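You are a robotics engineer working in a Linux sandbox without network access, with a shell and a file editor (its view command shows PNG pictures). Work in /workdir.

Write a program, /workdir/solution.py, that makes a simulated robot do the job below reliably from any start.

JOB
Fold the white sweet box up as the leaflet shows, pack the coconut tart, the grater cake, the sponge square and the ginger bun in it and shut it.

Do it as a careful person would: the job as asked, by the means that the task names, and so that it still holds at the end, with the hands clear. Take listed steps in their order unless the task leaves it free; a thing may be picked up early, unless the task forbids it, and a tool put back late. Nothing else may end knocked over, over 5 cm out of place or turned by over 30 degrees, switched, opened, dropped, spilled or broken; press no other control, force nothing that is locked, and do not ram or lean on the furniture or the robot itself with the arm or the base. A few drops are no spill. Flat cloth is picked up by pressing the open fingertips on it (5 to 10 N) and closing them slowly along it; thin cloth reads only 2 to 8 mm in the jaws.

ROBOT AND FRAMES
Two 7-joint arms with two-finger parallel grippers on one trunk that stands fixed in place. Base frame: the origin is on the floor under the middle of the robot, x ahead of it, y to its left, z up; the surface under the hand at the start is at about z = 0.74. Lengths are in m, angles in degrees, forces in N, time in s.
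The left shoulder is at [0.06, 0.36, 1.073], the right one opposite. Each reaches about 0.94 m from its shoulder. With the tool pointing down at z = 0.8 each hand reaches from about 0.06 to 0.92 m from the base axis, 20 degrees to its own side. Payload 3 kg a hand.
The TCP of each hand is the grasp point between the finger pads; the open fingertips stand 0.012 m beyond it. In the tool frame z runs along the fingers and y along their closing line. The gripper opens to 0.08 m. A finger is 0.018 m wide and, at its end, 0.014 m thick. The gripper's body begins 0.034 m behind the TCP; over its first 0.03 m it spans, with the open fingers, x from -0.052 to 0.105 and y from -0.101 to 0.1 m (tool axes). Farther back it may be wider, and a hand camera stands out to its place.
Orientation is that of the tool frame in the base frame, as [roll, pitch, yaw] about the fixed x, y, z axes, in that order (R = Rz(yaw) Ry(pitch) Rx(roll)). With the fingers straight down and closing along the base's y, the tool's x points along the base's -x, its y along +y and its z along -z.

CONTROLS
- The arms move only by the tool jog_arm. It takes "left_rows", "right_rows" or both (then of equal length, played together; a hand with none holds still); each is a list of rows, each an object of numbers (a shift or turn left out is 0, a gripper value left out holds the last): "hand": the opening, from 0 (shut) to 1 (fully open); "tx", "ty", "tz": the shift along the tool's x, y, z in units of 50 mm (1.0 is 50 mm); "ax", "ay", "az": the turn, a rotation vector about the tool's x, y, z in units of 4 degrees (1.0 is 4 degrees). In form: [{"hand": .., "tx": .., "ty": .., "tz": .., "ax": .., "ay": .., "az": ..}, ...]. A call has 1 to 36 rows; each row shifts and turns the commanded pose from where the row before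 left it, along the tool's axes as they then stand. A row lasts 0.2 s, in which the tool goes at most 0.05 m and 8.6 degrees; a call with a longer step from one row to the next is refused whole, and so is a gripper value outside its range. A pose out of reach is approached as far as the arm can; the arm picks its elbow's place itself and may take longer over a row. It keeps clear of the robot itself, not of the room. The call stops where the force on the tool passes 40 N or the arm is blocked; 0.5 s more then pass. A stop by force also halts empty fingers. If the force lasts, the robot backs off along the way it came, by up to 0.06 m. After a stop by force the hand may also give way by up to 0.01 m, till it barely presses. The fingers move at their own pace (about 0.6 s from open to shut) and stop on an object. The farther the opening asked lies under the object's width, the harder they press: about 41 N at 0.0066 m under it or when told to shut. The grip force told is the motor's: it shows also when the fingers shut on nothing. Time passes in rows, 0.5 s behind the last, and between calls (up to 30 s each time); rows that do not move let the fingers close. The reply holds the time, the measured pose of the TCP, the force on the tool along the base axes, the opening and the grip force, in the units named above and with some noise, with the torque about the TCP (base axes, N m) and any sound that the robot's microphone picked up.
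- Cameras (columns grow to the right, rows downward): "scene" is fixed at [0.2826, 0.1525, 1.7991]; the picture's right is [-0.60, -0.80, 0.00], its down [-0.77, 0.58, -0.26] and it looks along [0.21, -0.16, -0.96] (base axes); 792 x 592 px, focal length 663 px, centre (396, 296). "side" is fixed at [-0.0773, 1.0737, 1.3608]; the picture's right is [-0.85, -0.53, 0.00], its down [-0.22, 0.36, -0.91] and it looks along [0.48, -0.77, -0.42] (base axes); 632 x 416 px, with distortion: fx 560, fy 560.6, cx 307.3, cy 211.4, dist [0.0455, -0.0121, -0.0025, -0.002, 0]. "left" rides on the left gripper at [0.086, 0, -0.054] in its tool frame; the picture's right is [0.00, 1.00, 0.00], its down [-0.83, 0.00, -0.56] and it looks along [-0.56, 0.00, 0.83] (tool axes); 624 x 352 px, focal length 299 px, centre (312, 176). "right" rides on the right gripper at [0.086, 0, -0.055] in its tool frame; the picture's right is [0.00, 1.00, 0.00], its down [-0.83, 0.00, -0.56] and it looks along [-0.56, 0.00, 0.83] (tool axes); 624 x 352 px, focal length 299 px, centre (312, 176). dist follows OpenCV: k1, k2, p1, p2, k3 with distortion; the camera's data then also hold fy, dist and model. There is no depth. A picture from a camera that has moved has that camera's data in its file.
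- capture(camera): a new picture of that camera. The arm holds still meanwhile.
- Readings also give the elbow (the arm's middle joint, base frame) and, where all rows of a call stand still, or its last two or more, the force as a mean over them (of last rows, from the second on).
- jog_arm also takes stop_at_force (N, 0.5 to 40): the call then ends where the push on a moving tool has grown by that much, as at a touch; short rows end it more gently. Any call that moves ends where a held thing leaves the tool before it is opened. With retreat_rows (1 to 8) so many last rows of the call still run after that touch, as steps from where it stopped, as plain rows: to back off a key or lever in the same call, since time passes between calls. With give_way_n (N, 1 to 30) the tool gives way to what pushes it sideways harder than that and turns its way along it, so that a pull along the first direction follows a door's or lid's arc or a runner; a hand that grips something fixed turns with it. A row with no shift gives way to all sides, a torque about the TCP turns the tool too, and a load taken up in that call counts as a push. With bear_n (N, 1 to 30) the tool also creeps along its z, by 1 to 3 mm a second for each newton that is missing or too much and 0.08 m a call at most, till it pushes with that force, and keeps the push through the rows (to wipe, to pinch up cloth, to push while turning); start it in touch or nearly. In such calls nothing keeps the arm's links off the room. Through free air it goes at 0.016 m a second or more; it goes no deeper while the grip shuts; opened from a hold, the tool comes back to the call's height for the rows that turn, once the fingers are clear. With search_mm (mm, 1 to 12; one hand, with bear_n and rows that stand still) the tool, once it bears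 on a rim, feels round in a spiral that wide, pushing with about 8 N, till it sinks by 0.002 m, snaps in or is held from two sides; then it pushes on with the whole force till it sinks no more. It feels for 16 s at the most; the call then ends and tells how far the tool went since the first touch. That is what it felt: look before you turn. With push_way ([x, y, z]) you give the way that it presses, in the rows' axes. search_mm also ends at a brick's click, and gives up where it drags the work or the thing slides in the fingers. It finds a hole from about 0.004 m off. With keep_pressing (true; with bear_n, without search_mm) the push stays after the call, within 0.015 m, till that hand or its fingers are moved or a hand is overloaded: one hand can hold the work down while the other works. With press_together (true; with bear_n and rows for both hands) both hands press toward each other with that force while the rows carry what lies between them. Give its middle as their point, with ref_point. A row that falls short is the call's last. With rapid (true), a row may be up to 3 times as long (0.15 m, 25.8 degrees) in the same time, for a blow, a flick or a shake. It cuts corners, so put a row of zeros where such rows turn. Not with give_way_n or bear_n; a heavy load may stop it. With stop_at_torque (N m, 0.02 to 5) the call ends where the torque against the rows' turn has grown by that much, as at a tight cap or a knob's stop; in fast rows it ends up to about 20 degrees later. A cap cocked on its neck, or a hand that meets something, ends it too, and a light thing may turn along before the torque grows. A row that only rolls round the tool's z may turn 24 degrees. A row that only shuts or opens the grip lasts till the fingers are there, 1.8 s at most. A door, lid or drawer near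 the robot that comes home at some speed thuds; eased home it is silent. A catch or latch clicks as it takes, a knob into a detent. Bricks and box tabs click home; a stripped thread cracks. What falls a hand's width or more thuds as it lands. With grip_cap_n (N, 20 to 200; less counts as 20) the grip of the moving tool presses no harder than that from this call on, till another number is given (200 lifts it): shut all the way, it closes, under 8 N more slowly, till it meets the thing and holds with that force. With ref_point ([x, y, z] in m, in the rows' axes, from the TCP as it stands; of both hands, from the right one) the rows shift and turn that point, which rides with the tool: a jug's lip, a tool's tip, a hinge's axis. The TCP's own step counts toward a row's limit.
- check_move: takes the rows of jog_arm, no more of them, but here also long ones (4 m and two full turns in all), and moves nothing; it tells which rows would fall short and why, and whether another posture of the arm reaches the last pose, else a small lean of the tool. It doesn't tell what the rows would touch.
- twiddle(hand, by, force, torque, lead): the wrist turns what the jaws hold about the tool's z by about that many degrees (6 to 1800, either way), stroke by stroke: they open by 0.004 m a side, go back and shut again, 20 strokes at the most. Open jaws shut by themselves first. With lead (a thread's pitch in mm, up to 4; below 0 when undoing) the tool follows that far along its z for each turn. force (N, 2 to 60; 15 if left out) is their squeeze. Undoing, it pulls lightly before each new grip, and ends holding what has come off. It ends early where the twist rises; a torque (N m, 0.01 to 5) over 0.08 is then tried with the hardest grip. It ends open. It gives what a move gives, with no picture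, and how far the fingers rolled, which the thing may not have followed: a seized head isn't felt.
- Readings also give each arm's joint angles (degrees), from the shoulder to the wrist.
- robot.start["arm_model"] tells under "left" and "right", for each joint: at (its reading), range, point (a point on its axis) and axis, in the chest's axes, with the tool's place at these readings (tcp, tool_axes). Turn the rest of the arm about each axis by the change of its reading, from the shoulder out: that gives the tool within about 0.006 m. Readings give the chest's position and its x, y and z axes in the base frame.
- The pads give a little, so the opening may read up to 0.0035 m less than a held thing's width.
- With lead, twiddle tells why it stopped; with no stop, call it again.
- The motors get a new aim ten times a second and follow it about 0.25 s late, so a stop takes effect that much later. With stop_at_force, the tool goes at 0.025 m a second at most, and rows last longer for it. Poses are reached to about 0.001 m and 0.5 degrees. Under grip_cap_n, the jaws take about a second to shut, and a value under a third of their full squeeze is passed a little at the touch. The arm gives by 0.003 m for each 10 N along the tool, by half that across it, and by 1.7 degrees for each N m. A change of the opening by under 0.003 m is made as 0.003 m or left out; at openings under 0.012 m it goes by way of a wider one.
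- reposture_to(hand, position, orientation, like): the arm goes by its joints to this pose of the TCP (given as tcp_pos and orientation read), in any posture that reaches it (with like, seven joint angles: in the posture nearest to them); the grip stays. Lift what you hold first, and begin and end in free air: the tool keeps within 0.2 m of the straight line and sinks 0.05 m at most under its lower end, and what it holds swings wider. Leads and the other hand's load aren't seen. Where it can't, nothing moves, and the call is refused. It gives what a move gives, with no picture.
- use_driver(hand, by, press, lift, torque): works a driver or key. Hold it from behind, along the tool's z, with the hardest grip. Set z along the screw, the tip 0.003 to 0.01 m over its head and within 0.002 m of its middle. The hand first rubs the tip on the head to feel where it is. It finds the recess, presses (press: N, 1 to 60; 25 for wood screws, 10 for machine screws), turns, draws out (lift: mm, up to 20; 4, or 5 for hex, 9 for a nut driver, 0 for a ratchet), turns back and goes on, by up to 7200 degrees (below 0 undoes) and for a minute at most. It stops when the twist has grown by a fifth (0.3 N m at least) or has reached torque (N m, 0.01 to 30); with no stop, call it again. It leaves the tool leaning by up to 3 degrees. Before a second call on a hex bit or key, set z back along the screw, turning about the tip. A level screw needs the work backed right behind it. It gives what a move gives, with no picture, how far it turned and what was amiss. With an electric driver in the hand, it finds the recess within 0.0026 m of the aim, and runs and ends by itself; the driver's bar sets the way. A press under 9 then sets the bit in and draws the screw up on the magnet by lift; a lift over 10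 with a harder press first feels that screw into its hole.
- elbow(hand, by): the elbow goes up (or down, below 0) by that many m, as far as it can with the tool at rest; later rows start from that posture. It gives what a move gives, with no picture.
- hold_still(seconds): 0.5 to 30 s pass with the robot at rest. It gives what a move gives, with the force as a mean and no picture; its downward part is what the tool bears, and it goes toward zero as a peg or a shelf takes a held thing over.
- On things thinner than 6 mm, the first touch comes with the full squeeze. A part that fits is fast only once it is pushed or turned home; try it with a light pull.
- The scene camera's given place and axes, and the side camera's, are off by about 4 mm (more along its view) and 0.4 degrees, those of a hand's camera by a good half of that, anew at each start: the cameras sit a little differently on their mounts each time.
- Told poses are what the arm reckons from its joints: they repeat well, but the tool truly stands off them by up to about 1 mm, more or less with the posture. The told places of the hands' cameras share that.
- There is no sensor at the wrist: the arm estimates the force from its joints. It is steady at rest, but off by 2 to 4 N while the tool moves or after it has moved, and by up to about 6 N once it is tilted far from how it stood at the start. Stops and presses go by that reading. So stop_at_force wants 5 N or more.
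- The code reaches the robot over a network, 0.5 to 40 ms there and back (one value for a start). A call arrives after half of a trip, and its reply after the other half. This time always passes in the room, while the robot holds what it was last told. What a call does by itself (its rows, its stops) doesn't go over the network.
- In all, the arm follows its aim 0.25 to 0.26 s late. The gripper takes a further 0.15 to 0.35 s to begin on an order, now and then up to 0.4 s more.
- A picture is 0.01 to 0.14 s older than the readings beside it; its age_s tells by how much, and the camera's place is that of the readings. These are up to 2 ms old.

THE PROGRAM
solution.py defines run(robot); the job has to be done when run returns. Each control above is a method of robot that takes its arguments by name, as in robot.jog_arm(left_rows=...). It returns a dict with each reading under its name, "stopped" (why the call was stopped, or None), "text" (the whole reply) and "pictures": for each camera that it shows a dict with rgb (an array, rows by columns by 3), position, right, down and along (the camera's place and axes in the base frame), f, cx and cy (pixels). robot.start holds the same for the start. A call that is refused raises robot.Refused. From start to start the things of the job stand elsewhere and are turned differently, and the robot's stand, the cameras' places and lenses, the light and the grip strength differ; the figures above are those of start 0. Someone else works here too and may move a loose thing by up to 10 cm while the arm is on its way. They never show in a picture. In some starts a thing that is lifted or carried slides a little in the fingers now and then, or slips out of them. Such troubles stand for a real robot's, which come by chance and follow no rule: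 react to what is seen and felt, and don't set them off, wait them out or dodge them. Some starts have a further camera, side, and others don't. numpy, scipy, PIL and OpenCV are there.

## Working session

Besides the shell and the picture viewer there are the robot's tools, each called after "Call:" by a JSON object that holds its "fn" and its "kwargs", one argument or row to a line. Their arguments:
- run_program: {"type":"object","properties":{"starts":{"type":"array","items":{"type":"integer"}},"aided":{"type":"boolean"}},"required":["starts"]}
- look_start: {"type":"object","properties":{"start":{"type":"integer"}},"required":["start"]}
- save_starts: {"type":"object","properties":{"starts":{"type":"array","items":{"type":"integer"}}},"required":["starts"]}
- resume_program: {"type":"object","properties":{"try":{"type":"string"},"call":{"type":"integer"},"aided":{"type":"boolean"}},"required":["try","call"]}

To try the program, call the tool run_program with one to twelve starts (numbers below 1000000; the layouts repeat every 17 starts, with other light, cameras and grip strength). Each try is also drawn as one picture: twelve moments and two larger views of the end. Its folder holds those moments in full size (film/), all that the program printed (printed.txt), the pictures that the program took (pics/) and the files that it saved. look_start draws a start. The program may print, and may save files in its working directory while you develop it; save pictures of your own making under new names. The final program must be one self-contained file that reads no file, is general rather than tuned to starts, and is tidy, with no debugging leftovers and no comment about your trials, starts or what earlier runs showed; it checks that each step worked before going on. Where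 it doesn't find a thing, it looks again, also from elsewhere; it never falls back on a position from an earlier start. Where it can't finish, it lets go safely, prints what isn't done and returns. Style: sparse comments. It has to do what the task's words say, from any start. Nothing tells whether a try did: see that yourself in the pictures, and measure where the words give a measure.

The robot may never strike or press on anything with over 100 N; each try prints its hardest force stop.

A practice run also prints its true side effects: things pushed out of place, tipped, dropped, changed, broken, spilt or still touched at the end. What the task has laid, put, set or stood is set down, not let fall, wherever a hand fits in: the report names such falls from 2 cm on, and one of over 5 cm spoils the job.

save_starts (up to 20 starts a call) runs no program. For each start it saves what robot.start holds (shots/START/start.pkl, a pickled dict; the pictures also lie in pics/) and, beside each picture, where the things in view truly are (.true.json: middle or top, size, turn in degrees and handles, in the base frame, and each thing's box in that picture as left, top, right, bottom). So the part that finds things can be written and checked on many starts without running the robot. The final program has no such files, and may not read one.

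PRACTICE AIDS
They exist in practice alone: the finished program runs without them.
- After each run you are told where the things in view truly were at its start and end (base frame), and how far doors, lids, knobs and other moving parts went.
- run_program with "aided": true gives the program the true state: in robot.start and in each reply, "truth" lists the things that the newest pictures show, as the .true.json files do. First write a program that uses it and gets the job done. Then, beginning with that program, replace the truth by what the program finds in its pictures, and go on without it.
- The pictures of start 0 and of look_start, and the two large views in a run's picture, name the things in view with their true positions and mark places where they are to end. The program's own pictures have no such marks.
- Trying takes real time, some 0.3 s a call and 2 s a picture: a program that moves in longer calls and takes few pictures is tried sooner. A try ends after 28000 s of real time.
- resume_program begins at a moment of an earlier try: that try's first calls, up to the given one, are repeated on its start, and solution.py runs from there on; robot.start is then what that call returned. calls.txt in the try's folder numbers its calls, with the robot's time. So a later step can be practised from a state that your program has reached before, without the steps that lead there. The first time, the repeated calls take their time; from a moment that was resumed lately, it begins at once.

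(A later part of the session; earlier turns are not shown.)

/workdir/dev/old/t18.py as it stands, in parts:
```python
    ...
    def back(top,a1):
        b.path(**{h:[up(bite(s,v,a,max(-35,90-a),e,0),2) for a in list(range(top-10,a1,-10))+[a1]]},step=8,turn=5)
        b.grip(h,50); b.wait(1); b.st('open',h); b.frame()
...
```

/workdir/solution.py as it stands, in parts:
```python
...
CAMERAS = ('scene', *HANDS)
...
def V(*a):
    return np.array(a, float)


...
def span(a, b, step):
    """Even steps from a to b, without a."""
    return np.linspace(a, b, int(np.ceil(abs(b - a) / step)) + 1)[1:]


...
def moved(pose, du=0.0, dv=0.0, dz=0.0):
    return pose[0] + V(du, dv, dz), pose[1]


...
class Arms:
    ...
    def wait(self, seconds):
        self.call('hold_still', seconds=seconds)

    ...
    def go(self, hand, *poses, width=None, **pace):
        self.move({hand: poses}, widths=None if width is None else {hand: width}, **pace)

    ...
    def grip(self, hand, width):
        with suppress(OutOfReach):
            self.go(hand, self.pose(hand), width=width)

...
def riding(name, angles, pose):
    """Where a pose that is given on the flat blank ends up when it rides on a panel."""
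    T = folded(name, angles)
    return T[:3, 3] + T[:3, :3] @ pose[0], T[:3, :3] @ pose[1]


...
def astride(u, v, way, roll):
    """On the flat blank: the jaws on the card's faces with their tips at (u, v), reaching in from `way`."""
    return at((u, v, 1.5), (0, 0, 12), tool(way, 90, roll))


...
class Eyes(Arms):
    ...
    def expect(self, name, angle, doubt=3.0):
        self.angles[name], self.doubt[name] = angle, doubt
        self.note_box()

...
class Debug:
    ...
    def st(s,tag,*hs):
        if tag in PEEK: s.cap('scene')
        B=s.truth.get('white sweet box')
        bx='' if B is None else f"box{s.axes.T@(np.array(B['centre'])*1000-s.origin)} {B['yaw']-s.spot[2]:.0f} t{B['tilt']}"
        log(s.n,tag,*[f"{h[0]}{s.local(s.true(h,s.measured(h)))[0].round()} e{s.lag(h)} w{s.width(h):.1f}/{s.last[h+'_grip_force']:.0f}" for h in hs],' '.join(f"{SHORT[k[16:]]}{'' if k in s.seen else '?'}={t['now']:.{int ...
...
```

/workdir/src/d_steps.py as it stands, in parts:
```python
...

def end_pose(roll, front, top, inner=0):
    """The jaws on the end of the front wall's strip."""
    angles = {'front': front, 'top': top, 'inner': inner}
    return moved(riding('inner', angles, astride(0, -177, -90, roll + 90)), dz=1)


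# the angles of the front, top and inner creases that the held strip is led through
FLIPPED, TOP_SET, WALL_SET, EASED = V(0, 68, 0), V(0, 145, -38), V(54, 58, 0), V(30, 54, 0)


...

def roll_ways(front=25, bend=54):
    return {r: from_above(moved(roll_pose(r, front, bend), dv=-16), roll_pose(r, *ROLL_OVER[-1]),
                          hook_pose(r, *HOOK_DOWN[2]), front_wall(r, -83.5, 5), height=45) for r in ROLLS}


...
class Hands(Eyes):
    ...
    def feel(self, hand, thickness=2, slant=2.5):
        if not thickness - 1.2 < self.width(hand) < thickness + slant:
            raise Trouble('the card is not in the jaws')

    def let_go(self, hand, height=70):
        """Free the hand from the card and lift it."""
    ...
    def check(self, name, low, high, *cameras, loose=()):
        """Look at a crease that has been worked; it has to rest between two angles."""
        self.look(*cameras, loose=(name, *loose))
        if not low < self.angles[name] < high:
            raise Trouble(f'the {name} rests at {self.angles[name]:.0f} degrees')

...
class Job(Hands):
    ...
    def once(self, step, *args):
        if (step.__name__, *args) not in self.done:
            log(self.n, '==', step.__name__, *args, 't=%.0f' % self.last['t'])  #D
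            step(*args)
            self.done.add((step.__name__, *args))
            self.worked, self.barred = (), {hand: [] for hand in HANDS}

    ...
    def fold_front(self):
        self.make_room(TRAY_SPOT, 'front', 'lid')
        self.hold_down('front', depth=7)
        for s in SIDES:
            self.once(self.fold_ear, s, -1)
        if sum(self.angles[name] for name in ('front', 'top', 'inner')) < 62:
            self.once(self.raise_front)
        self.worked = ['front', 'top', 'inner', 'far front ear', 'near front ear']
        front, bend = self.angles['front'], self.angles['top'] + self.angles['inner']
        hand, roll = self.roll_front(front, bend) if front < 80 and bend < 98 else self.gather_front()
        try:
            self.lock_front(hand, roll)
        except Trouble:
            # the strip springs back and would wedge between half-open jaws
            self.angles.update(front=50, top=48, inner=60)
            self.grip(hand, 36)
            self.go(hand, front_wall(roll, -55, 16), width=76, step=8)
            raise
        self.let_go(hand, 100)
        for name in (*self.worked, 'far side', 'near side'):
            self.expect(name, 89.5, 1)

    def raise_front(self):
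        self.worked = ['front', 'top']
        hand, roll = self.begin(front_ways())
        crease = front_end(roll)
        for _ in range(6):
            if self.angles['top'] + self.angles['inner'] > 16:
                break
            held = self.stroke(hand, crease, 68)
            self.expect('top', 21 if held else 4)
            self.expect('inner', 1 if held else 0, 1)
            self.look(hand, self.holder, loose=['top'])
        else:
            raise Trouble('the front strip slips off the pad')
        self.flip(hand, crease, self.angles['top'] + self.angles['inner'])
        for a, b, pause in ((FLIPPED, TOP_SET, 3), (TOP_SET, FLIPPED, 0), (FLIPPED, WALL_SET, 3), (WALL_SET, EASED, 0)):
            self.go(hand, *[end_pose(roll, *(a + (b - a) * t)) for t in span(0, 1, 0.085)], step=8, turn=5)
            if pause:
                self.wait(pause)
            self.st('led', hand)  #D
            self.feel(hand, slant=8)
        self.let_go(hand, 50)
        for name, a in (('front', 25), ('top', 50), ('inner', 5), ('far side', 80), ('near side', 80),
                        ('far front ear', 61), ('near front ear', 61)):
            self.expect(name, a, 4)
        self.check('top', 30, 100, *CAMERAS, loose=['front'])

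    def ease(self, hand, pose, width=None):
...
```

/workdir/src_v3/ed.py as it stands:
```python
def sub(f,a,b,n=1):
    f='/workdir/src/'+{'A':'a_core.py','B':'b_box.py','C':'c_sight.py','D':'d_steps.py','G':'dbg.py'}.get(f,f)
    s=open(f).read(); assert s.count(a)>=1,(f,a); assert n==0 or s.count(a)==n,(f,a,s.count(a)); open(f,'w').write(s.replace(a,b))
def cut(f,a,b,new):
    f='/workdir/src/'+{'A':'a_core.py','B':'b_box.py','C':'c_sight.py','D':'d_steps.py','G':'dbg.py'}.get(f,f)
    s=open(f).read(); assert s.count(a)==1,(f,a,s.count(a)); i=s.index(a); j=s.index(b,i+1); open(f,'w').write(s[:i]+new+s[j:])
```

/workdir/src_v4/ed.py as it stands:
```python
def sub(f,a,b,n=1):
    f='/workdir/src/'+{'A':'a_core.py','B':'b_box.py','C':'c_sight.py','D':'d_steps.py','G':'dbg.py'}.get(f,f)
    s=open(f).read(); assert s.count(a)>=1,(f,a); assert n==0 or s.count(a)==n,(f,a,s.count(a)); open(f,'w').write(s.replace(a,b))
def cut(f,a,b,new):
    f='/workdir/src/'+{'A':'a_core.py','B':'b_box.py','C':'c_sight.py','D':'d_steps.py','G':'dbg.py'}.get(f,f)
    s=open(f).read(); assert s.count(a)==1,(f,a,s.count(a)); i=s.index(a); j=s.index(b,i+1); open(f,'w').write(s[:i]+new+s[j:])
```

```bash
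cd /workdir; grep -n "WALL_SET\|EASED" runs/157_start103/solution.py; awk '/def raise_front/,/def ease/' runs/157_start103/solution.py; awk '/def fold_front/,/def raise_front/' runs/157_start103/solution.py; for k in 105 106 108 109; do echo "#### $k"; awk '/== raise_front/{f=1} f' runs/157_start$k/log.txt | grep -E " (led|roll|front up|flip|look|pinched|hooked) " | head -22 | tail -20| sed -E 's/ (LS|RS|LB|RB|LW|RW|LID|FL|BW)\??=[-0-9.]+//g' | cut -c1-130; done
```

```text
1090:FLIPPED, TOP_SET, WALL_SET, EASED = V(0, 68, 0), V(0, 145, -38), V(76, 34, 0), V(44, 46, 0)
1095:                          *[end_pose(r, *angles) for angles in (FLIPPED, TOP_SET, WALL_SET)])
1659:        for a, b, pause in ((FLIPPED, TOP_SET, 3), (TOP_SET, FLIPPED, 0), (FLIPPED, WALL_SET, 3), (WALL_SET, EASED, 0)):
    def raise_front(self):
        self.worked = ['front', 'top']
        hand, roll = self.begin(front_ways())
        crease = front_end(roll)
        for _ in range(6):
            if self.angles['top'] + self.angles['inner'] > 16:
                break
            held = self.stroke(hand, crease, 68)
            self.expect('top', 21 if held else 4)
            self.expect('inner', 1 if held else 0, 1)
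            self.look(hand, self.holder, loose=['top'])
        else:
            raise Trouble('the front strip slips off the pad')
        self.flip(hand, crease, self.angles['top'] + self.angles['inner'])
        for a, b, pause in ((FLIPPED, TOP_SET, 3), (TOP_SET, FLIPPED, 0), (FLIPPED, WALL_SET, 3), (WALL_SET, EASED, 0)):
            self.go(hand, *[end_pose(roll, *(a + (b - a) * t)) for t in span(0, 1, 0.085)], step=8, turn=5)
            if pause:
                self.wait(pause)
            self.st('led', hand)  #D
            self.feel(hand)
        self.let_go(hand, 50)
        for name, a in (('front', 35), ('top', 46), ('inner', 11), ('far side', 84), ('near side', 84),
                        ('far front ear', 62), ('near front ear', 62)):
            self.expect(name, a, 4)
        self.check('front', 22, 70, hand, self.holder, loose=['top'])

    def ease(self, hand, pose, width=None):
    def fold_front(self):
        self.make_room(TRAY_SPOT, 'front', 'lid')
        self.hold_down('front', depth=7)
        for s in SIDES:
            self.once(self.fold_ear, s, -1)
        if self.angles['front'] < 22:
            self.once(self.raise_front)
        self.worked = ['front', 'top', 'inner', 'far front ear', 'near front ear']
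        front, bend = self.angles['front'], self.angles['top'] + self.angles['inner']
        hand, roll = self.roll_front(front, bend) if front < 80 and bend < 98 else self.gather_front()
        try:
            self.lock_front(hand, roll)
        except Trouble:
            # the strip springs back and would wedge between half-open jaws
            self.angles.update(front=50, top=48, inner=60)
            self.grip(hand, 36)
            self.go(hand, front_wall(roll, -55, 16), width=76, step=8)
            raise
        self.let_go(hand, 100)
        for name in (*self.worked, 'far side', 'near side'):
            self.expect(name, 89.5, 1)

    def raise_front(self):
#### 105
289 flip r[   1. -156.   54.] e[ 0.6 -0.7  1.2] w2.3/23 RF=60 FW=3.8 WT=50 IW=13 LF=60 box[0.2 2.  1. ] -0 t0
291 led r[   1. -117.   53.] e[ 0.5 -0.1  2. ] w2.3/23 RF=60 WT=101 IW=8 LF=60 box[0.2 2.  1. ] -0 t0
292 led r[  -0. -155.   53.] e[0.1 0.3 0.9] w2.3/23 RF=60 FW=0.8 WT=65 IW=2.2 LF=60 box[-0.7  1.9  2. ] -0 t0
294 led r[  2. -82. 102.] e[ 0.7 -1.9  1.6] w4.2/23 RF=72 FW=48 WT=71 IW=1.3 LF=72 box[0.1 3.  9. ] -0 t5
295 led r[   0. -122.   91.] e[ 0.8 -0.2  1.4] w2.3/24 RF=63 FW=36 WT=56 IW=-0.6 LF=63 box[-0.7  1.9  3. ] -0 t1
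300 look rl d1 sh0.93 [497. 209.  -8.] err[ 0.4 -1.4 -0.2] FW=25(23)~2.3 WT=45(56)~4.6 IW=10(0) 0.6s
303 look rl d0 sh0.95 [497. 209.  -8.] err[ 0.4 -1.2 -0.1] WT=45(56) IW=10(0) 0.3s
306 roll r[  -0. -172.   86.] e[-0.4 -0.2  0.6] w52.4/0 RF=60 FW=26 WT=63 IW=1.4 LF=60 box[-0.5  1.1  2. ] 0 t0
307 roll r[  -0. -142.   91.] e[-0.4 -0.4  0.3] w52.1/0 RF=62 FW=35 WT=80 IW=4 LF=62 box[-0.5  1.1  3. ] 0 t1
308 roll r[  -0. -118.   86.] e[-0.1 -1.1  1.2] w52.1/0 RF=77 FW=50 WT=86 IW=5 LF=77 box[-0.5  1.1  2. ] 0 t0
309 roll r[ -0. -99.  77.] e[-0.1  0.8  3.6] w52.1/0 RF=99 FW=66 WT=87 IW=7 LF=98 box[-0.5  1.1  1. ] 0 t0
310 roll r[ -1. -83.  64.] e[-0.4 -0.3  1.9] w46.0/0 RF=111 FW=78 WT=86 IW=6 LF=110 box[-0.5  1.1  1. ] 0 t0
311 roll r[ -0. -79.  62.] e[-0.4  0.1  3. ] w39.1/3 RF=110 FW=80 WT=86 IW=7 LF=110 box[-0.5  1.1  1. ] 0 t0
312 roll r[ -0. -78.  60.] e[0.  0.2 4.9] w32.7/4 RF=112 FW=87 WT=84 IW=6 LF=110 box[-0.5  1.1  1. ] 0 t0
313 roll r[  0. -77.  52.] e[0.2 0.3 4.1] w30.0/0 RF=90 FW=88 WT=98 IW=13 LF=90 box[-0.5  1.1  1. ] 0 t0
314 roll r[  0. -75.  45.] e[0.4 0.5 4.8] w30.4/2 RF=90 FW=88 WT=98 IW=30 LF=90 box[-0.5  1.1  1. ] 0 t0
315 hooked r[ -0. -73.  32.] e[-0.4  0.9  3.1] w30.4/1 RF=90 FW=88 WT=98 IW=49 LF=90 box[-0.5  1.1  1. ] 0 t0
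320 pinched r[  0. -84.  29.] e[ 0.1 -0.   1.3] w19.4/22 RF=90 FW=90 WT=86 IW=77 LF=90 box[ 0.3 -4.8  1. ] 0 t0
324 pinched r[  0. -83.  24.] e[0.2 0.2 1.3] w18.2/18 RF=90 FW=90 WT=78 IW=88 LF=90 box[ 0.2 -3.9  1. ] 0 t0
328 pinched r[  0. -84.  23.] e[ 0.  -0.5  0.5] w9.1/23 RF=90 FW=90 WT=71 IW=110 LF=90 box[-0.4  0.1  2. ] 0 t0
#### 106
321 flip r[   0. -152.   57.] e[ 0.2 -1.2  1.2] w2.3/21 LF=60 FW=2.2 WT=58 IW=13 RF=60 box[0.4 0.4 1. ] 1 t0
323 led r[   1. -117.   55.] e[ 0.4 -0.   3. ] w2.5/21 LF=60 WT=102 IW=8 RF=60 box[0.4 0.4 1. ] 1 t0
324 led r[   0. -156.   54.] e[ 0.5 -0.8  1.9] w2.3/21 LF=60 WT=66 IW=2.2 RF=60 box[0.4 0.4 1. ] 1 t0
326 led r[  1. -82. 101.] e[ 0.5 -2.4  0.5] w5.5/21 LF=67 FW=36 WT=89 IW=3.0 RF=67 box[ 0.5  1.4 13. ] 1 t8
341 look slr d0 sh0.99 [562. 202.   5.] err[ 0.4 -0.5 -0.2] FW=15(14)~1.2 WT=56(57)~1.7 0.8s
344 look ls d0 sh0.97 [562. 202.   5.] err[ 0.3 -0.4 -0.3]  0.4s
350 look rl d0 sh0.81 [562. 202.   5.] err[ 0.4 -0.2 -0.3]  0.3s
356 flip r[  -1. -162.   48.] e[-0.5  2.7  0.6] w2.8/21 LF=60 FW=8 WT=45 IW=2.7 RF=60 box[-0.4  0.3  2. ] -1 t0
358 led r[   1. -120.   53.] e[ 1.1 -3.6  1.5] w2.8/21 LF=60 FW=8 WT=97 IW=3.6 RF=60 box[0.6 0.2 1. ] 0 t0
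359 led r[  -1. -153.   53.] e[-0.5  2.6  0.8] w2.8/21 LF=60 FW=9 WT=57 IW=1.4 RF=60 box[-0.4  0.3  1. ] -1 t0
361 led r[  1. -83. 102.] e[ 1.  -2.9  1.6] w2.8/21 LF=81 FW=69 WT=43 IW=-3.7 RF=81 box[0.7 1.2 6. ] 0 t3
362 led r[  -0. -122.   90.] e[-0.2  0.3  0.6] w2.7/20 LF=66 FW=40 WT=48 IW=-0.9 RF=66 box[0.6 0.2 6. ] -1 t3
367 look rl d1 sh0.85 [563. 203.   4.] err[-0.3  0.5 -0. ] FW=37(36)~4.9 WT=37(49)~6.9 IW=10(-1) 0.8s
370 look rl d0 sh0.95 [562. 202.   4.] err[-0.5  0.2 -0. ] WT=36(49) IW=12(-1) 0.3s
373 roll r[  -0. -171.   86.] e[-0.1  0.5  0.2] w51.7/0 LF=62 FW=36 WT=51 RF=62 box[ 0.5 -0.2  1. ] -0 t0
374 roll r[   0. -141.   91.] e[ 0.  -0.1  0.1] w51.6/0 LF=69 FW=46 WT=70 IW=2.2 RF=69 box[ 0.5 -0.2  2. ] -0 t0
375 roll r[   0. -118.   85.] e[ 0.1 -0.8  0.8] w51.4/0 LF=79 FW=59 WT=78 IW=3.8 RF=80 box[ 0.5 -0.2  1. ] -0 t0
376 roll r[  0. -98.  77.] e[0.3 1.  2.8] w51.5/0 LF=100 FW=74 WT=81 IW=6 RF=100 box[ 0.5 -0.2  1. ] -0 t0
377 roll r[  0. -83.  64.] e[ 0.1 -0.5  1.6] w45.2/0 LF=111 FW=85 WT=81 IW=5 RF=111 box[ 0.5 -0.2  1. ] -0 t0
378 roll r[  0. -78.  61.] e[0.1 0.9 2.4] w38.4/1 LF=111 FW=86 WT=82 IW=6 RF=111 box[ 0.5 -0.2  1. ] -0 t0
#### 108
325 flip r[   0. -156.   54.] e[ 0.4 -0.7  0.7] w2.2/34 LF=60 FW=2.5 WT=51 IW=14 RF=60 box[0.2 1.2 1. ] -0 t0
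327 led r[   1. -117.   54.] e[ 0.4 -0.5  2.3] w2.2/34 LF=60 WT=98 IW=11 RF=60 box[0.2 1.2 1. ] -0 t0
328 led r[   0. -155.   52.] e[0.3 0.4 0.3] w2.2/34 LF=60 WT=64 IW=5 RF=60 box[0.2 1.2 1. ] -0 t0
330 led r[  0. -82. 101.] e[-0.1 -1.8  0.6] w2.2/34 LF=81 FW=66 WT=46 RF=80 box[0.2 1.2 3. ] -0 t1
331 led r[   0. -121.   91.] e[0.2 0.5 1.3] w2.2/34 LF=68 FW=42 WT=47 IW=2.0 RF=68 box[0.2 1.2 2. ] -0 t0
336 look rl d1 sh0.91 [562. 271. -20.] err[-1.1 -0.6 -0.1] FW=32(35)~3.4 WT=45(48)~5.7 IW=11(3) 0.7s
339 look rl d1 sh0.96 [562. 272. -20.] err[-0.7 -0.1 -0. ] WT=39(48) IW=11(3) 0.3s
342 roll r[  -0. -141.   90.] e[-0.1  0.2 -0.2] w51.8/0 LF=69 FW=45 WT=68 IW=6 RF=69 box[0.6 0.4 3. ] -0 t1
343 roll r[   0. -117.   85.] e[ 0.2 -0.4  0.2] w51.8/0 LF=80 FW=60 WT=75 IW=7 RF=80 box[0.6 0.4 1. ] -0 t0
344 roll r[  0. -98.  76.] e[0.2 1.6 2.7] w52.2/0 LF=102 FW=75 WT=77 IW=9 RF=103 box[0.6 0.4 1. ] -0 t0
345 roll r[  1. -82.  64.] e[0.7 0.1 1.4] w46.1/0 LF=115 FW=86 WT=78 IW=8 RF=115 box[0.6 0.4 1. ] -0 t0
346 roll r[  1. -79.  62.] e[0.6 0.3 2.7] w38.1/1 LF=112 FW=86 WT=79 IW=9 RF=113 box[0.6 0.4 1. ] -0 t0
347 roll r[  0. -77.  59.] e[0.5 1.1 3.5] w32.0/3 LF=107 FW=90 WT=83 IW=9 RF=109 box[0.6 0.4 1. ] -0 t0
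348 roll r[  1. -76.  51.] e[0.8 0.6 2.8] w29.1/0 LF=90 FW=90 WT=98 IW=15 RF=90 box[0.6 0.4 1. ] -0 t0
349 roll r[  1. -74.  44.] e[1.  1.  3.6] w29.4/2 LF=90 FW=90 WT=98 IW=32 RF=90 box[0.6 0.4 1. ] -0 t0
350 hooked r[  0. -73.  31.] e[0.2 0.8 1.9] w29.1/1 LF=90 FW=90 WT=98 IW=50 RF=90 box[0.6 0.4 1. ] -0 t0
355 pinched r[  1. -83.  29.] e[0.8 0.8 0.7] w17.9/27 LF=90 FW=90 WT=80 IW=86 RF=90 box[ 1.  -3.8  2. ] -0 t0
359 pinched r[  0. -83.  23.] e[0.3 0.6 0. ] w9.0/34 LF=90 FW=90 WT=78 IW=103 RF=90 box[0.6 0.4 2. ] -0 t0
375 look rs d2 sh0.94 [564. 272. -20.] err[0.9 0.3 0.1] WT=90(84) IW=90(95) 0.5s
383 look lr d1 sh0.95 [563. 273. -20.] err[ 0.5 -0.2 -0. ] WT=90(84) IW=90(96) 0.3s
#### 109
311 flip r[  -0. -153.   56.] e[-0.1 -1.6  0.8] w2.2/28 LF=60 FW=2.9 WT=46 IW=23 RF=60 box[-0.1  1.   1. ] -1 t0
313 led r[   0. -117.   55.] e[ 0.3 -0.9  3.3] w2.2/30 LF=60 WT=91 IW=18 RF=60 box[-0.1  1.   1. ] -1 t0
314 led r[   0. -156.   53.] e[-0.1  0.1  1. ] w2.2/29 LF=60 WT=57 IW=11 RF=60 box[-0.1  1.   1. ] -1 t0
316 led r[  0. -82. 101.] e[ 0.8 -2.7  0.5] w2.5/29 LF=80 FW=64 WT=45 IW=5 RF=79 box[-0.1  1.   3. ] -1 t1
317 led r[  -0. -122.   90.] e[-0.2 -0.1  0.2] w2.2/29 LF=66 FW=39 WT=45 IW=7 RF=66 box[-0.1  1.   2. ] -1 t0
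322 look rl d1 sh0.93 [561. 201.   3.] err[-0.3 -0.6  0. ] FW=33(33)~2.3 WT=43(45)~4.7 0.8s
325 look rl d0 sh0.96 [561. 202.   3.] err[-0.4 -0.4 -0. ] WT=40(45) IW=12(7) 0.3s
328 roll r[  -0. -172.   85.] e[-0.1 -0.3 -1. ] w52.2/0 LF=60 FW=33 WT=46 IW=8 RF=60 box[0.4 0.3 2. ] -0 t0
329 roll r[  -0. -141.   90.] e[-0.1 -0.3 -0.9] w52.2/0 LF=68 FW=44 WT=65 IW=11 RF=68 box[0.4 0.3 2. ] -0 t0
330 roll r[  -0. -117.   85.] e[-0.  -0.3  0.2] w51.8/0 LF=79 FW=57 WT=73 IW=13 RF=79 box[0.4 0.3 1. ] -0 t0
331 roll r[ -0. -98.  77.] e[-0.2  1.3  3.5] w52.2/0 LF=103 FW=73 WT=74 IW=16 RF=103 box[0.4 0.3 1. ] -0 t0
332 roll r[ -0. -83.  64.] e[-0.5  0.1  1.5] w46.1/0 LF=119 FW=86 WT=75 IW=14 RF=119 box[0.4 0.3 1. ] -0 t0
333 roll r[ -0. -78.  62.] e[-0.4  1.   2.5] w38.2/1 LF=119 FW=86 WT=77 IW=15 RF=119 box[0.4 0.3 1. ] -0 t0
334 roll r[ -0. -77.  59.] e[-0.   0.8  3.8] w32.4/3 LF=114 FW=87 WT=81 IW=15 RF=115 box[0.4 0.3 1. ] -0 t0
335 roll r[ -0. -76.  50.] e[-0.2  0.6  2.4] w29.9/1 LF=90 FW=88 WT=97 IW=21 RF=90 box[0.4 0.3 1. ] -0 t0
336 roll r[ -0. -74.  43.] e[-0.3  1.3  2.8] w30.2/3 LF=90 FW=88 WT=97 IW=36 RF=90 box[0.4 0.3 1. ] -0 t0
337 hooked r[ -1. -73.  30.] e[-0.7  1.2  0.9] w29.9/1 LF=90 FW=88 WT=97 IW=52 RF=90 box[0.4 0.3 1. ] -0 t0
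342 pinched r[  1. -84.  28.] e[ 0.5 -0.1  0.2] w17.3/22 LF=90 FW=90 WT=77 IW=90 RF=90 box[ 2.  -5.8  1. ] -0 t0
346 pinched r[ -0. -84.  22.] e[-0.2 -0.1 -0.5] w9.0/29 LF=90 FW=90 WT=71 IW=109 RF=90 box[ 1.3 -0.7  2. ] -0 t0
378 look rs d2 sh0.96 [563. 201.   3.] err[-0.4 -0.1 -0.1] WT=90(83) IW=90(96) 0.4s
```

```bash
cd /workdir; cat src/b_box.py; cat src/a_core.py
```

```text
# ---------------------------------------------------------------- the blank

def symmetric(half):
    """An outline that is the same on either side of the v axis."""
    return half + [(-u, v) for u, v in half[::-1]]


WING = [(77, 142), (85, 144.5), (92, 149.5), (100, 157.5), (110, 172.5), (117.3, 187.5), (117.3, 276), (77, 291.5)]
TAB = [(28, -188), (29, -190.7), (59, -190.7), (60, -188)]
# name: (parent, a point of its crease, the way it runs from there, outline on the flat blank)
PANELS = {'base': (None, None, None, symmetric([(81.5, -86.5), (81.5, 86.5)])),
          'front': ('base', (0, -86.5), -90, symmetric([(82, -135.5), (82, -86.5)])),
          'top': ('front', (0, -135.5), -90, symmetric([(78, -141.5), (78, -135.5)])),
          'inner': ('top', (0, -141.5), -90, symmetric(TAB + [(75, -188), (78, -141.5)])),
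          'back': ('base', (0, 86.5), 90, symmetric([(81, 86.5), (81, 135.5)])),
          'lid': ('back', (0, 135.5), 90, symmetric([(77, 135.5), (77, 298)])),
          'flap': ('lid', (0, 298), 90, symmetric([(72, 298), (60, 338)]))}
SIDES = {1: 'far', -1: 'near'}
ENDS = {1: 'back', -1: 'front'}
PANELS.update({
    f'{side} {part}': (parent, (s * point[0], point[1]), way, [(s * u, v) for u, v in outline])
    for s, side in SIDES.items() for part, parent, point, way, outline in (
        ('side', 'base', (81.5, 0), 90 - 90 * s, [(81.5, -83), (130, -83), (130, 84), (81.5, 84)]),
        ('back ear', side + ' side', (0, 84), 90, [(84, 84), (128, 84), (128, 120), (118, 140), (84, 140)]),
        ('front ear', side + ' side', (0, -83), -90, [(84, -142), (118, -142), (128, -122), (128, -83), (84, -83)]),
        ('wing', 'lid', (77, 0), 90 - 90 * s, WING))})
CREASES = list(PANELS)[1:]
LEAST = V(*[-25 if 'ear' in name.split() else 0 for name in CREASES])
WINGS = ('far wing', 'near wing')
LID = ('back', 'lid', 'flap', *WINGS)
SLABS = {name: np.array([(u, v, z) for z in (0, 3) for u, v in panel[3]], float) for name, panel in PANELS.items()}


def folded(name, angles):
    """The transform that takes a panel from its place on the flat blank to its place at these crease angles."""
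    parent, point, way, _ = PANELS[name]
    if parent is None:
        return np.eye(4)
    return folded(parent, angles) @ hinge(V(*point, 1.5), spin((sind(way), -cosd(way), 0), angles.get(name, 0)))


def hinge(point, R):
    T = np.zeros(R.shape[:-2] + (4, 4))
    T[..., :3, :3], T[..., :3, 3], T[..., 3, 3] = R, point - R @ point, 1
    return T


def riding(name, angles, pose):
    """Where a pose that is given on the flat blank ends up when it rides on a panel."""
    T = folded(name, angles)
    return T[:3, 3] + T[:3, :3] @ pose[0], T[:3, :3] @ pose[1]


def spot_on(name, angles, u, v, z):
    return riding(name, angles, (V(u, v, z), np.eye(3)))[0]


def corners(angles):
    """The corners of each panel in the work frame."""
    return {name: SLABS[name] @ T[:3, :3].T + T[:3, 3] for name in PANELS for T in [folded(name, angles)]}


def rim_points():
    """Points along the edges of both faces of each panel, with what tells the edge's outward side."""
    rows = []
    for k, panel in enumerate(PANELS.values()):
        outline = np.array(panel[3], float)
        for a, b in zip(outline, np.roll(outline, -1, 0)):
            n = int(np.linalg.norm(b - a) / 7)
            for t in (np.arange(n) + 0.5) / max(n, 1):
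                p = a + (b - a) * t
                rows += [(k, [(*p, z, 1), (*(p + (b - a) / n / 4), z, 1), (*p, 3 - z, 1), (*outline.mean(0), 1.5, 1)])
                         for z in (0, 3)]
    return np.array([k for k, _ in rows]), np.array([points for _, points in rows])


RIM_PANEL, RIM = rim_points()


def astride(u, v, way, roll):
    """On the flat blank: the jaws on the card's faces with their tips at (u, v), reaching in from `way`."""
    return at((u, v, 1.5), (0, 0, 12), tool(way, 90, roll))
"""Fold the sweet box, pack the four sweets and shut it.

Lengths are in mm, angles in degrees. Poses are (point, axes) pairs in the work frame: its origin is
on the table under the middle of the box's base, u runs across the blank, v toward the lid.
"""
from contextlib import suppress
from itertools import cycle, islice

import cv2
import numpy as np
from scipy.linalg import block_diag, cholesky
from scipy.spatial.transform import Rotation

HANDS = ('left', 'right')
CAMERAS = ('scene', *HANDS)
OTHER = {'left': 'right', 'right': 'left'}
SHORT_OF_IT = 'a pose was out of reach'


class Trouble(Exception):
    """A step did not go as planned."""


class OutOfReach(Trouble):
    """An arm fell short of a pose."""


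def V(*a):
    return np.array(a, float)


def sind(a):
    return np.sin(np.radians(a))


def cosd(a):
    return np.cos(np.radians(a))


def spin(axis, a):
    """The turn about a unit axis, by one angle or by each of many."""
    K, a = np.cross(np.eye(3), axis), np.asarray(a, float)[..., None, None]
    return np.eye(3) + sind(a) * K + (1 - cosd(a)) * (K @ K)


def Rx(a):
    return spin((1, 0, 0), a)


def Ry(a):
    return spin((0, 1, 0), a)


def Rz(a):
    return spin((0, 0, 1), a)


def span(a, b, step):
    """Even steps from a to b, without a."""
    return np.linspace(a, b, int(np.ceil(abs(b - a) / step)) + 1)[1:]


def tool(yaw, lean=0.0, roll=0.0):
    """Fingers down, closing along yaw + 90; the hand leans toward yaw, then rolls about the fingers."""
    return Rz(yaw) @ Ry(lean) @ np.diag([-1.0, 1.0, -1.0]) @ Rz(roll)


def at(point, offset, R):
    """The pose that puts the tool's point `offset` on `point`."""
    return V(*point) - R @ V(*offset), R


def moved(pose, du=0.0, dv=0.0, dz=0.0):
    return pose[0] + V(du, dv, dz), pose[1]


def about(pose, point, R):
    return V(*point) + R @ (pose[0] - V(*point)), R @ pose[1]


def between(a, b, n):
    turn = Rotation.from_matrix(a[1].T @ b[1]).as_rotvec()
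    return [(a[0] + (b[0] - a[0]) * t, a[1] @ Rotation.from_rotvec(turn * t).as_matrix())
            for t in np.arange(1, n + 1) / n]


def pieces(a, b, step, turn):
    angle = np.degrees(Rotation.from_matrix(a[1].T @ b[1]).magnitude())
    return max(1, int(np.ceil(max(np.linalg.norm(b[0] - a[0]) / step, angle / turn) - 1e-6)))


# ---------------------------------------------------------------- arm model (the left arm mirrors the right)

LINKS = [(0, 0, 0), (0, 0, -90), (0, 316, 90), (82.5, 0, 90), (-82.5, 384, -90), (0, 0, 90), (88, 0, 90)]
SIGN = V(1, 1, 1, -1, 1, -1, 1)
ZERO = V(0, 0, 0, 0, 0, 180, 45)
LOW = V(-164, -99, -164, 6, -164, -33, -209)
HIGH = V(164, 99, 164, 174, 164, 179, 119)
SHOULDER = V(60, -360, 1073)
MIRROR = {'left': V(1, -1, 1), 'right': V(1, 1, 1)}
FLANGE = np.block([[Rz(135), V(0, 0, 207)[:, None]], [V(0, 0, 0, 1)]])
PARK = V(-35, -5, 0, 125, 0, 55, -35)
CAPSULES = [(1, (0, 0, -70), (0, 0, 70), 62), (1, (0, 0, 0), (0, -190, 0), 60), (2, (0, 0, -120), (0, 0, -70), 58),
            (2, (0, 0, -70), (82, 55, 0), 56), (3, (0, 0, -58), (0, 0, 58), 56), (3, (0, 0, 55), (-82, 75, 0), 56),
            (4, (0, 0, -300), (0, 0, -220), 57), (4, (0, 15, -215), (0, 55, -150), 50),
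            (4, (0, 70, -150), (0, 90, -20), 34), (4, (0, 45, 0), (0, 82, 0), 50), (5, (0, 0, -10), (0, 0, 15), 50),
            (5, (20, 0, 10), (88, 0, 5), 48), (5, (88, -25, 0), (88, 45, 0), 47), (6, (0, 0, 50), (0, 0, 75), 46),
            (6, (30, 30, 82), (58, 58, 82), 27), (7, (0, -75, -95), (0, 75, -95), 32),
            (7, (0, -78, -58), (0, 78, -58), 26), (7, (88, 0, -55), (30, 0, -88), 20),
            (7, (-38, 0, -58), (-38, 0, -75), 22), (7, (0, -40, -3), (0, 40, -3), 15)]
BALLS = np.array([(link, *(V(*a) + (V(*b) - a) * t), 1, r) for link, a, b, r in CAPSULES
                  for t in np.linspace(0, 1, int(np.linalg.norm(V(*b) - a) / (0.8 * r)) + 2)])
BALL_LINK, BALL_R = BALLS[:, 0].astype(int), BALLS[:, 5]


def frames(q):
    t = np.radians(q * SIGN + ZERO)
    T = np.eye(4)
    T[:3, 3] = SHOULDER
    out = []
    for i, (a, d, twist) in enumerate(LINKS):
        c, s, ca, sa = np.cos(t[..., i]), np.sin(t[..., i]), cosd(twist), sind(twist)
        o = 0 * c
        A = np.stack([c, -s, o, o + a, s * ca, c * ca, o - sa, o - d * sa,
                      s * sa, c * sa, o + ca, o + d * ca, o, o, o, o + 1], -1)
        T = T @ A.reshape(*c.shape, 4, 4)
        out.append(T)
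    return np.stack(out + [T @ FLANGE], -3)


def mirrored(hand, pose):
    m = MIRROR[hand]
    return pose[0] * m, pose[1] * np.outer(m, m)


def tool_pose(hand, q):
    T = frames(q)[7]
    return mirrored(hand, (T[:3, 3], T[:3, :3]))


def screws(hand, q):
    """For each joint, the turn w and shift v for one degree: a point p of the hand goes by w x p + v."""
    F, m = frames(q)[:7], MIRROR[hand]
    w = np.radians(F[:, :3, 2] * SIGN[:, None] * m * m.prod())
    return np.hstack([w, np.cross(F[:, :3, 3] * m, w)])


def follow(hand, q, pose, rounds):
    """Least joint change from each posture in q to the pose, and how far each ends from it."""
    p, R = mirrored(hand, pose)
    for _ in range(rounds):
        F = frames(q)
        axes, tcp = F[:, :7, :3, 2] * SIGN[:, None], F[:, 7:, :3, 3]
        miss = np.hstack([(p - tcp[:, 0]) / 200,
                          Rotation.from_matrix(R @ F[:, 7, :3, :3].transpose(0, 2, 1)).as_rotvec()])
        J = np.concatenate([np.cross(axes, tcp - F[:, :7, :3, 3]) / 200, axes], 2)
        dq = (J @ np.linalg.solve(J.transpose(0, 2, 1) @ J + 1e-4 * np.eye(6), miss[..., None]))[..., 0]
        dq *= np.minimum(1, 0.4 / (np.abs(dq).max(1, keepdims=True) + 1e-9))
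        q = np.clip(q + np.degrees(dq), LOW, HIGH)
    return q, 200 * np.linalg.norm(miss, axis=1)


def balls(hand, q):
    F = frames(np.asarray(q, float))[..., BALL_LINK, :3, :]
    return np.einsum('...ij,...j->...i', F, BALLS[:, 1:5]) * MIRROR[hand]


def arm_gap(A, B):
    """Least distance between two arms, each given by its balls."""
    d = (A * A).sum(-1)[..., :, None] + (B * B).sum(-1)[..., None, :] - 2 * A @ np.swapaxes(B, -1, -2)
    return (np.sqrt(np.maximum(d, 0)) - BALL_R[:, None] - BALL_R).min((-1, -2))


def block_gap(P, blocks):
    """Distance from each point to the nearest of some blocks (centre, axes, half sizes)."""
    gap = np.full(P.shape[:-1], 1e3)
    for centre, axes, half in blocks:
        d = np.abs((P - centre) @ axes) - half
        gap = np.minimum(gap, np.linalg.norm(np.maximum(d, 0), axis=-1) + np.minimum(d.max(-1), 0))
    return gap


def solid_gap(P, blocks):
    """Least distance from an arm to some blocks and to the robot's columns."""
    foot = np.stack([P[..., 0] - SHOULDER[0], np.abs(P[..., 1]) + SHOULDER[1],
                     np.maximum(P[..., 2] - SHOULDER[2], 0)], -1)
    column = np.where(BALL_LINK >= 4, np.linalg.norm(foot, axis=-1) - 145, 1e3)
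    return (np.minimum(column, block_gap(P, blocks)) - BALL_R).min(-1)


class Plan:
    """One way for a hand to go through a list of poses; room is the least margin on the way."""

    def __init__(self, hand, key, poses, path, body, room, cost):
        self.hand, self.key, self.poses, self.path, self.body = hand, key, poses, path, body
        self.room, self.cost = room, cost


class Arms:
    """Moves the two arms in the work frame."""

    def __init__(self, robot):
        self.robot, self.last = robot, robot.start
        self.table, self.spot = 740.0, V(0, 0, 0)
        self.things, self.clicks = {}, 0
        self.barred, self.begun = {h: [] for h in HANDS}, dict.fromkeys(HANDS, PARK)
        self.fix = {camera: np.zeros(13) for camera in CAMERAS}
        self.aim = {h: self.measured(h) for h in HANDS}

    @property
    def origin(self):
        return V(*self.spot[:2], self.table)

    @property
    def axes(self):
        return Rz(self.spot[2])

    def blocks(self, but=()):
        """What stands on the table."""
        return [block for name, block in self.things.items() if name not in but]

    def measured(self, hand):
        axes = Rotation.from_euler('xyz', self.last[hand + '_orientation'], degrees=True).as_matrix()
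        return 1000 * V(*self.last[hand + '_tcp_pos']), axes

    def joints(self, hand):
        return V(*self.last[hand + '_joint angles'])

    def width(self, hand):
        return 1000 * self.last[hand + '_width']

    def force(self, hand):
        return self.axes.T @ V(*self.last[hand + '_ft_force'])

    def world(self, pose):
        return self.origin + self.axes @ pose[0], self.axes @ pose[1]

    def local(self, pose):
        return self.axes.T @ (pose[0] - self.origin), self.axes.T @ pose[1]

    def true(self, hand, pose, sign=1, q=None):
        """Where the tool truly is at a pose that the arm tells; with sign -1, the other way round."""
        w, v = np.split(sign * self.fix[hand][6:] @ screws(hand, self.joints(hand) if q is None else q), 2)
        return pose[0] + np.cross(w, pose[0]) + v, Rotation.from_rotvec(w).as_matrix() @ pose[1]

    def pose(self, hand):
        return self.local(self.true(hand, self.aim[hand]))

    def lag(self, hand):
        """How far the tool is pushed off its aim."""
        return self.axes.T @ (self.measured(hand)[0] - self.aim[hand][0])

    def height(self, hand):
        return (self.pose(hand)[0] + self.lag(hand))[2]

    def call(self, name, **arguments):
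        try:
            reply = getattr(self.robot, name)(**arguments)
        except self.robot.Refused as refusal:
            raise Trouble(f'{name} was refused: {refusal}') from None
        self.last = {**self.last, **reply}
        self.clicks += sum(line.count('click') for line in reply['text'].splitlines() if line.startswith('heard'))
        return reply

    def wait(self, seconds):
        self.call('hold_still', seconds=seconds)

    def move(self, ways, step=40, turn=7, widths=None):
        """Take each hand through its list of poses; a stop for a lost hold is left to the next check of the grip."""
        ways, widths = {h: [self.true(h, self.world(p), -1) for p in way] for h, way in ways.items()}, widths or {}
        for _ in range(5):
            path, fault = self.split(ways, step, turn), None
            while path and not fault:
                fault = self.jog(path[:36], widths)
                path = path if fault else path[36:]
            if not fault:
                return
            if 'left the tool' not in fault and fault != SHORT_OF_IT:
                break
            ways = {h: [poses[h] for poses in self.remainder(path)] for h in ways}
            widths = {h: width for h, width in widths.items() if not width or abs(self.width(h) - width) > 3}
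        if fault != SHORT_OF_IT:
            raise Trouble(fault)
        for hand in ways:
            self.barred[hand].append(self.begun[hand])
        raise OutOfReach(fault)

    def split(self, ways, step, turn):
        """Short straight pieces that the hands go through together."""
        ways, path = {h: [self.aim[h], *way] for h, way in ways.items()}, []
        for i in range(1, max(map(len, ways.values()))):
            legs = [(way[min(i - 1, len(way) - 1)], way[min(i, len(way) - 1)]) for way in ways.values()]
            n = max(pieces(*leg, step, turn) for leg in legs)
            path += [dict(zip(ways, poses)) for poses in zip(*[between(*leg, n) for leg in legs])]
        return path

    def remainder(self, path):
        """What is left of a path from where the hands have stopped."""
        left = [sum(pieces(self.aim[h], pose, 0.1, 0.1) for h, pose in poses.items()) for poses in path[:36]]
        return path[min(int(np.argmin(left)) + 1, len(path) - 1):]

    def jog(self, path, widths):
        rows = {h + '_rows': [] for h in path[0]}
        for poses in path:
            for h, (p, R) in poses.items():
                p0, R0 = self.aim[h]
                row = np.r_[R0.T @ (p - p0) / 50, Rotation.from_matrix(R0.T @ R).as_rotvec(degrees=True) / 4]
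                row = dict(zip(('tx', 'ty', 'tz', 'ax', 'ay', 'az'), map(float, row)))
                rows[h + '_rows'].append({**row, 'hand': float(widths[h]) / 80} if h in widths else row)
                self.aim[h] = p, R
        try:
            reply = self.call('jog_arm', **rows)
            fault = reply['stopped'] or ('out of reach' in reply['text'] and SHORT_OF_IT)
        except Trouble as trouble:
            fault = str(trouble)
        if fault:
            self.aim.update({h: self.measured(h) for h in path[0]})
        return fault

    def go(self, hand, *poses, width=None, **pace):
        self.move({hand: poses}, widths=None if width is None else {hand: width}, **pace)

    def shift(self, hand, du=0.0, dv=0.0, dz=0.0, **pace):
        self.go(hand, moved(self.pose(hand), du, dv, dz), **pace)

    def grip(self, hand, width):
        with suppress(OutOfReach):
            self.go(hand, self.pose(hand), width=width)

    def plans(self, hand, variants, near=()):
        """All workable postures for each variant, a list of poses under some key; earlier ones are preferred."""
        found, blocks = [], self.blocks(but=('tray', 'lid', *near))
        for rank, (key, poses) in enumerate(variants.items()):
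            way = [self.world(p) for p in poses]
            x, y, _ = way[0][0] * MIRROR[hand] - SHOULDER
            seeds = [(np.degrees(np.arctan2(y, x)) - 0.7 * swivel, 35, swivel, 100, 0, 50, roll)
                     for swivel in (-75, -50, -25, 0, 25, 50, 75) for roll in (-160, -45, 70)]
            q, miss = follow(hand, np.vstack([seeds, self.joints(hand)]), way[0], 22)
            q = q[miss < 1]
            for posture in self.barred[hand]:
                q = q[np.abs(q - posture).max(1) > 15]
            q = q[np.unique(np.round(q / 8), axis=0, return_index=True)[1]]
            if not len(q):
                continue
            path, worst = [q], np.zeros(len(q))
            for a, b in zip(way, way[1:]):
                for pose in between(a, b, pieces(a, b, 70, 20)):
                    q, miss = follow(hand, q, pose, 4)
                    path.append(q)
                    worst = np.maximum(worst, miss)
            path = np.stack(path, 1)
            body = balls(hand, path)
            slack = np.minimum(path - LOW, HIGH - path).min(-1)
            spare = np.interp(path[..., 3], (32, 41, 48, 70), (0, 4, 16, 60))
            low = (body[..., 2] - BALL_R)[..., BALL_LINK < 7].min(-1) - self.table - 50
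            room = np.minimum.reduce([4 * (slack - 2), spare, low, 2 * solid_gap(body, blocks)]).min(1)
            change = np.abs(path[:, 0] - self.joints(hand)) @ V(1, 1, 1, 1, 1, 1, 0.4)
            cost = min(2, 12 / len(variants)) * rank + 0.03 * change + 0.04 * np.abs(path[:, 0, [2, 4]]).sum(1)
            found += [Plan(hand, key, poses, *f) for f, w in zip(zip(path, body, room, cost), worst) if w < 1]
        return sorted((p for p in found if p.room > 0), key=lambda p: -self.merit(p.room, p.cost))

    @staticmethod
    def merit(room, cost):
        return min(room, 40) - cost

    def choose(self, variants, hands=HANDS, busy=False, near=()):
        """The best plan for a job of one hand; with busy, the other hand has to stay where it is."""
        found = []
        for hand in hands:
            there = balls(OTHER[hand], self.joints(OTHER[hand]) if busy else PARK)
            for plan in self.plans(hand, variants, near):
                plan.room = min(plan.room, arm_gap(plan.body, there).min() - 10)
                found += [plan] * int(plan.room > 0)
        if not found:
            raise Trouble('no posture reaches the work')
        return max(found, key=lambda p: self.merit(p.room, p.cost))

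    def choose_pair(self, hand, own, *others, together=False):
        """The best plans for one hand that holds the work and for each job of the other hand meanwhile."""
        holds = self.plans(hand, own)
        jobs = [self.plans(OTHER[hand], variants) for variants in others if holds]
        best, top = None, -np.inf
        for hold in holds:
            if self.merit(hold.room, hold.cost) <= top:
                break
            works = [self.partner(hold, plans, together) for plans in jobs]
            room = min([hold.room] + [room for room, _ in works])
            merit = self.merit(room, hold.cost + np.mean([work.cost for _, work in works])) if room > 0 else -np.inf
            if merit > top:
                best, top = (room, [hold] + [work for _, work in works]), merit
        if best is None:
            raise Trouble('no two postures reach the work together')
        for plan in best[1]:
            plan.room = best[0]
        return best[1]

    def partner(self, hold, plans, together):
        """Which of the plans goes best with the other hand's, and the room that they leave."""
        def moments(plan):
            return plan.body[np.linspace(0, len(plan.body) - 1, 5).round().astype(int)]

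        best, top = (0, None), -np.inf
        for plan in plans:
            if self.merit(plan.room, plan.cost) <= top:
                break
            gap = arm_gap(moments(plan), moments(hold)) if together else arm_gap(plan.body, hold.body[-1])
            room = min(plan.room, gap.min() - 10)
            if room > 0 and self.merit(room, plan.cost) > top:
                best, top = (room, plan), self.merit(room, plan.cost)
        return best

    def route(self, hand, goal):
        """Postures to pass on the way to goal, and the least clearance."""
        start, other = self.joints(hand), balls(OTHER[hand], self.joints(OTHER[hand]))
        t = np.linspace(0, 1, 13)[:, None]

        def offset(q, dy, dz):
            p, R = tool_pose(hand, q)
            return follow(hand, q[None], (p + V(0, -dy, dz) * MIRROR[hand], R), 8)[0][0]

        def clearance(way):
            P = balls(hand, np.vstack([a + (b - a) * t for a, b in zip(way, way[1:])]))
            gaps = arm_gap(P, other) - 10, solid_gap(P, self.blocks())
            return min(g.min() + max(0, 25 - min(g[0], g[-1])) for g in gaps)

        ways = [[], [offset((start + goal) / 2, 0, 100)], [offset(start, 0, 120), offset(goal, 0, 120)],
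                [offset(start, 150, 30), offset(goal, 150, 30)], [PARK],
                [offset(start, 0, 150), PARK, offset(goal, 0, 150)],
                [offset(start, 150, 80), PARK, offset(goal, 150, 80)]]
        rated = [(way + [goal], clearance([start] + way + [goal])) for way in ways]
        return max(rated, key=lambda r: min(r[1], 20) - len(r[0]))

    def travel(self, hand, goal, pose=None):
        """Go through free air to a posture, and to the pose that goes with it."""
        way, clearance = self.route(hand, goal)
        if clearance < 0:
            raise Trouble('no clear way for the arm')
        for q in way:
            start = self.joints(hand)
            n = int(np.abs((q - start) * V(1, 1, 1, 1, 1, 1, 0.3)).max() // 70) + 1
            for k in range(1, n + 1):
                like = start + (q - start) * k / n
                last = pose and q is goal and k == n
                p, R = self.true(hand, self.world(pose), -1, like) if last else tool_pose(hand, like)
                try:
                    reply = self.call('reposture_to', hand=hand, position=(p / 1000).tolist(), like=like.tolist(),
                                      orientation=Rotation.from_matrix(R).as_euler('xyz', degrees=True).tolist())
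                finally:
                    self.aim[hand] = self.measured(hand)
                if reply['stopped']:
                    raise Trouble(reply['stopped'])
                self.aim[hand] = p, R

    def park(self, hand):
        if np.abs(self.joints(hand) - PARK).max() > 5:
            self.travel(hand, PARK)

    def park_both(self):
        for hand in sorted(HANDS, key=lambda hand: -self.route(hand, PARK)[1]):
            self.park(hand)

    def start(self, plan, busy=False):
        """Bring the hand to the plan's first pose, with the other hand out of its way unless that is busy."""
        other = OTHER[plan.hand]
        if not busy and (arm_gap(plan.body, balls(other, self.joints(other))).min() < 60
                         or self.route(plan.hand, plan.path[0])[1] < 20):
            self.park(other)
        self.begun[plan.hand] = plan.path[0]
        try:
            self.travel(plan.hand, plan.path[0], plan.poses[0])
        except Trouble:
            self.barred[plan.hand].append(plan.path[0])
            raise
        return plan.hand
```

```bash
cd /workdir; cat res.sh; PYTHONPATH=src python - <<'E'
from ed import *
sub('D','''def end_pose(roll, front, top, inner=0):
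    """The jaws on the end of the front wall's strip."""
    angles = {'front': front, 'top': top, 'inner': inner}
    return moved(riding('inner', angles, astride(0, -177, -90, roll + 90)), dz=1)
''','''def end_pose(roll, front, top, inner, depth):
    """The jaws on the end of the front wall's strip."""
    angles = {'front': front, 'top': top, 'inner': inner}
    return moved(riding('inner', angles, astride(0, depth - 188, -90, roll + 90)), dz=1)
''')
sub('D','''# the angles of the front, top and inner creases that the held strip is led through
FLIPPED, TOP_SET, WALL_SET, EASED = V(0, 68, 0), V(0, 145, -38), V(54, 58, 0), V(30, 54, 0)
''','''# the angles of the front, top and inner creases that the held strip is led through, and the depth of the grip
FLIPPED, TOP_SET = V(0, 68, 0, 11), V(0, 145, -38, 11)
DEEPER, WALL_SET, EASED = V(0, 64, 0, 25), V(76, 34, 0, 25), V(44, 46, 0, 25)
''')
cut('D','''        for a, b, pause in ((FLIPPED, TOP_SET, 3)''','''        self.let_go(hand, 50)
        for name, a in (('front', 25)''','''        self.lead(hand, roll, FLIPPED, TOP_SET, FLIPPED)
        self.grip(hand, 14)
        self.go(hand, end_pose(roll, *DEEPER), step=5)
        self.grip(hand, 0)
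        self.lead(hand, roll, DEEPER, WALL_SET, EASED)
''')
sub('D','''(('front', 25), ('top', 50), ('inner', 5), ('far side', 80), ('near side', 80),
                        ('far front ear', 61), ('near front ear', 61)):
            self.expect(name, a, 4)
        self.check('top', 30, 100, *CAMERAS, loose=['front'])
''','''(('front', 35), ('top', 46), ('inner', 5), ('far side', 84), ('near side', 84),
                        ('far front ear', 62), ('near front ear', 62)):
            self.expect(name, a, 4)
        self.check('front', 22, 70, *CAMERAS, loose=['top'])

    def lead(self, hand, roll, start, bent, end):
        """Bend the held strip, let its creases take a set and ease it back."""
        for a, b, pause in ((start, bent, 3), (bent, end, 0.5)):
            self.go(hand, *[end_pose(roll, *(a + (b - a) * t)) for t in span(0, 1, 0.085)], step=8, turn=5)
            self.wait(pause)
            self.st('led', hand)  #D
            self.feel(hand, slant=8)
''')
sub('D','''        if sum(self.angles[name] for name in ('front', 'top', 'inner')) < 62:
            self.once(self.raise_front)''','''        if self.angles['front'] < 22:
            self.once(self.raise_front)''')
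sub('D','def roll_ways(front=25, bend=54)','def roll_ways(front=35, bend=51)')
E
grep -n "let_go(hand, 50)" -B12 -A6 src/d_steps.py; ./res.sh runs/160_start106 286 4; echo "Bot.fold_lid_parts=halt" >> solution.py; python -c "import solution"
```

```text
#!/bin/sh
# res.sh rundir n [tries]: build a test program that goes on from state<n>.pkl
cd /workdir; ./mk.sh t_all
python - "$@" <<'PY'
import sys,base64
d,n=sys.argv[1:3]; t=sys.argv[3] if len(sys.argv)>3 else 1
open('/workdir/solution.py','a').write(f"\nTRIES={t}\nRESUME=({n},{base64.b64encode(open(f'{d}/state{n}.pkl','rb').read())!r})\n")
PY
704-            held = self.stroke(hand, crease, 68)
705-            self.expect('top', 21 if held else 4)
706-            self.expect('inner', 1 if held else 0, 1)
707-            self.look(hand, self.holder, loose=['top'])
708-        else:
709-            raise Trouble('the front strip slips off the pad')
710-        self.flip(hand, crease, self.angles['top'] + self.angles['inner'])
711-        self.lead(hand, roll, FLIPPED, TOP_SET, FLIPPED)
712-        self.grip(hand, 14)
713-        self.go(hand, end_pose(roll, *DEEPER), step=5)
714-        self.grip(hand, 0)
715-        self.lead(hand, roll, DEEPER, WALL_SET, EASED)
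716:        self.let_go(hand, 50)
717-        for name, a in (('front', 35), ('top', 46), ('inner', 5), ('far side', 84), ('near side', 84),
718-                        ('far front ear', 62), ('near front ear', 62)):
719-            self.expect(name, a, 4)
720-        self.check('front', 22, 70, *CAMERAS, loose=['top'])
721-
722-    def lead(self, hand, roll, start, bent, end):
```

```bash
cd /workdir; sed -i 's/        self.let_go(hand, 50)$/        self.let_go(hand, 64)/' src/d_steps.py; ./res.sh runs/160_start106 286 4; echo "Bot.fold_lid_parts=halt" >> solution.py; python -c "import solution"
```

```text
(no output)
```

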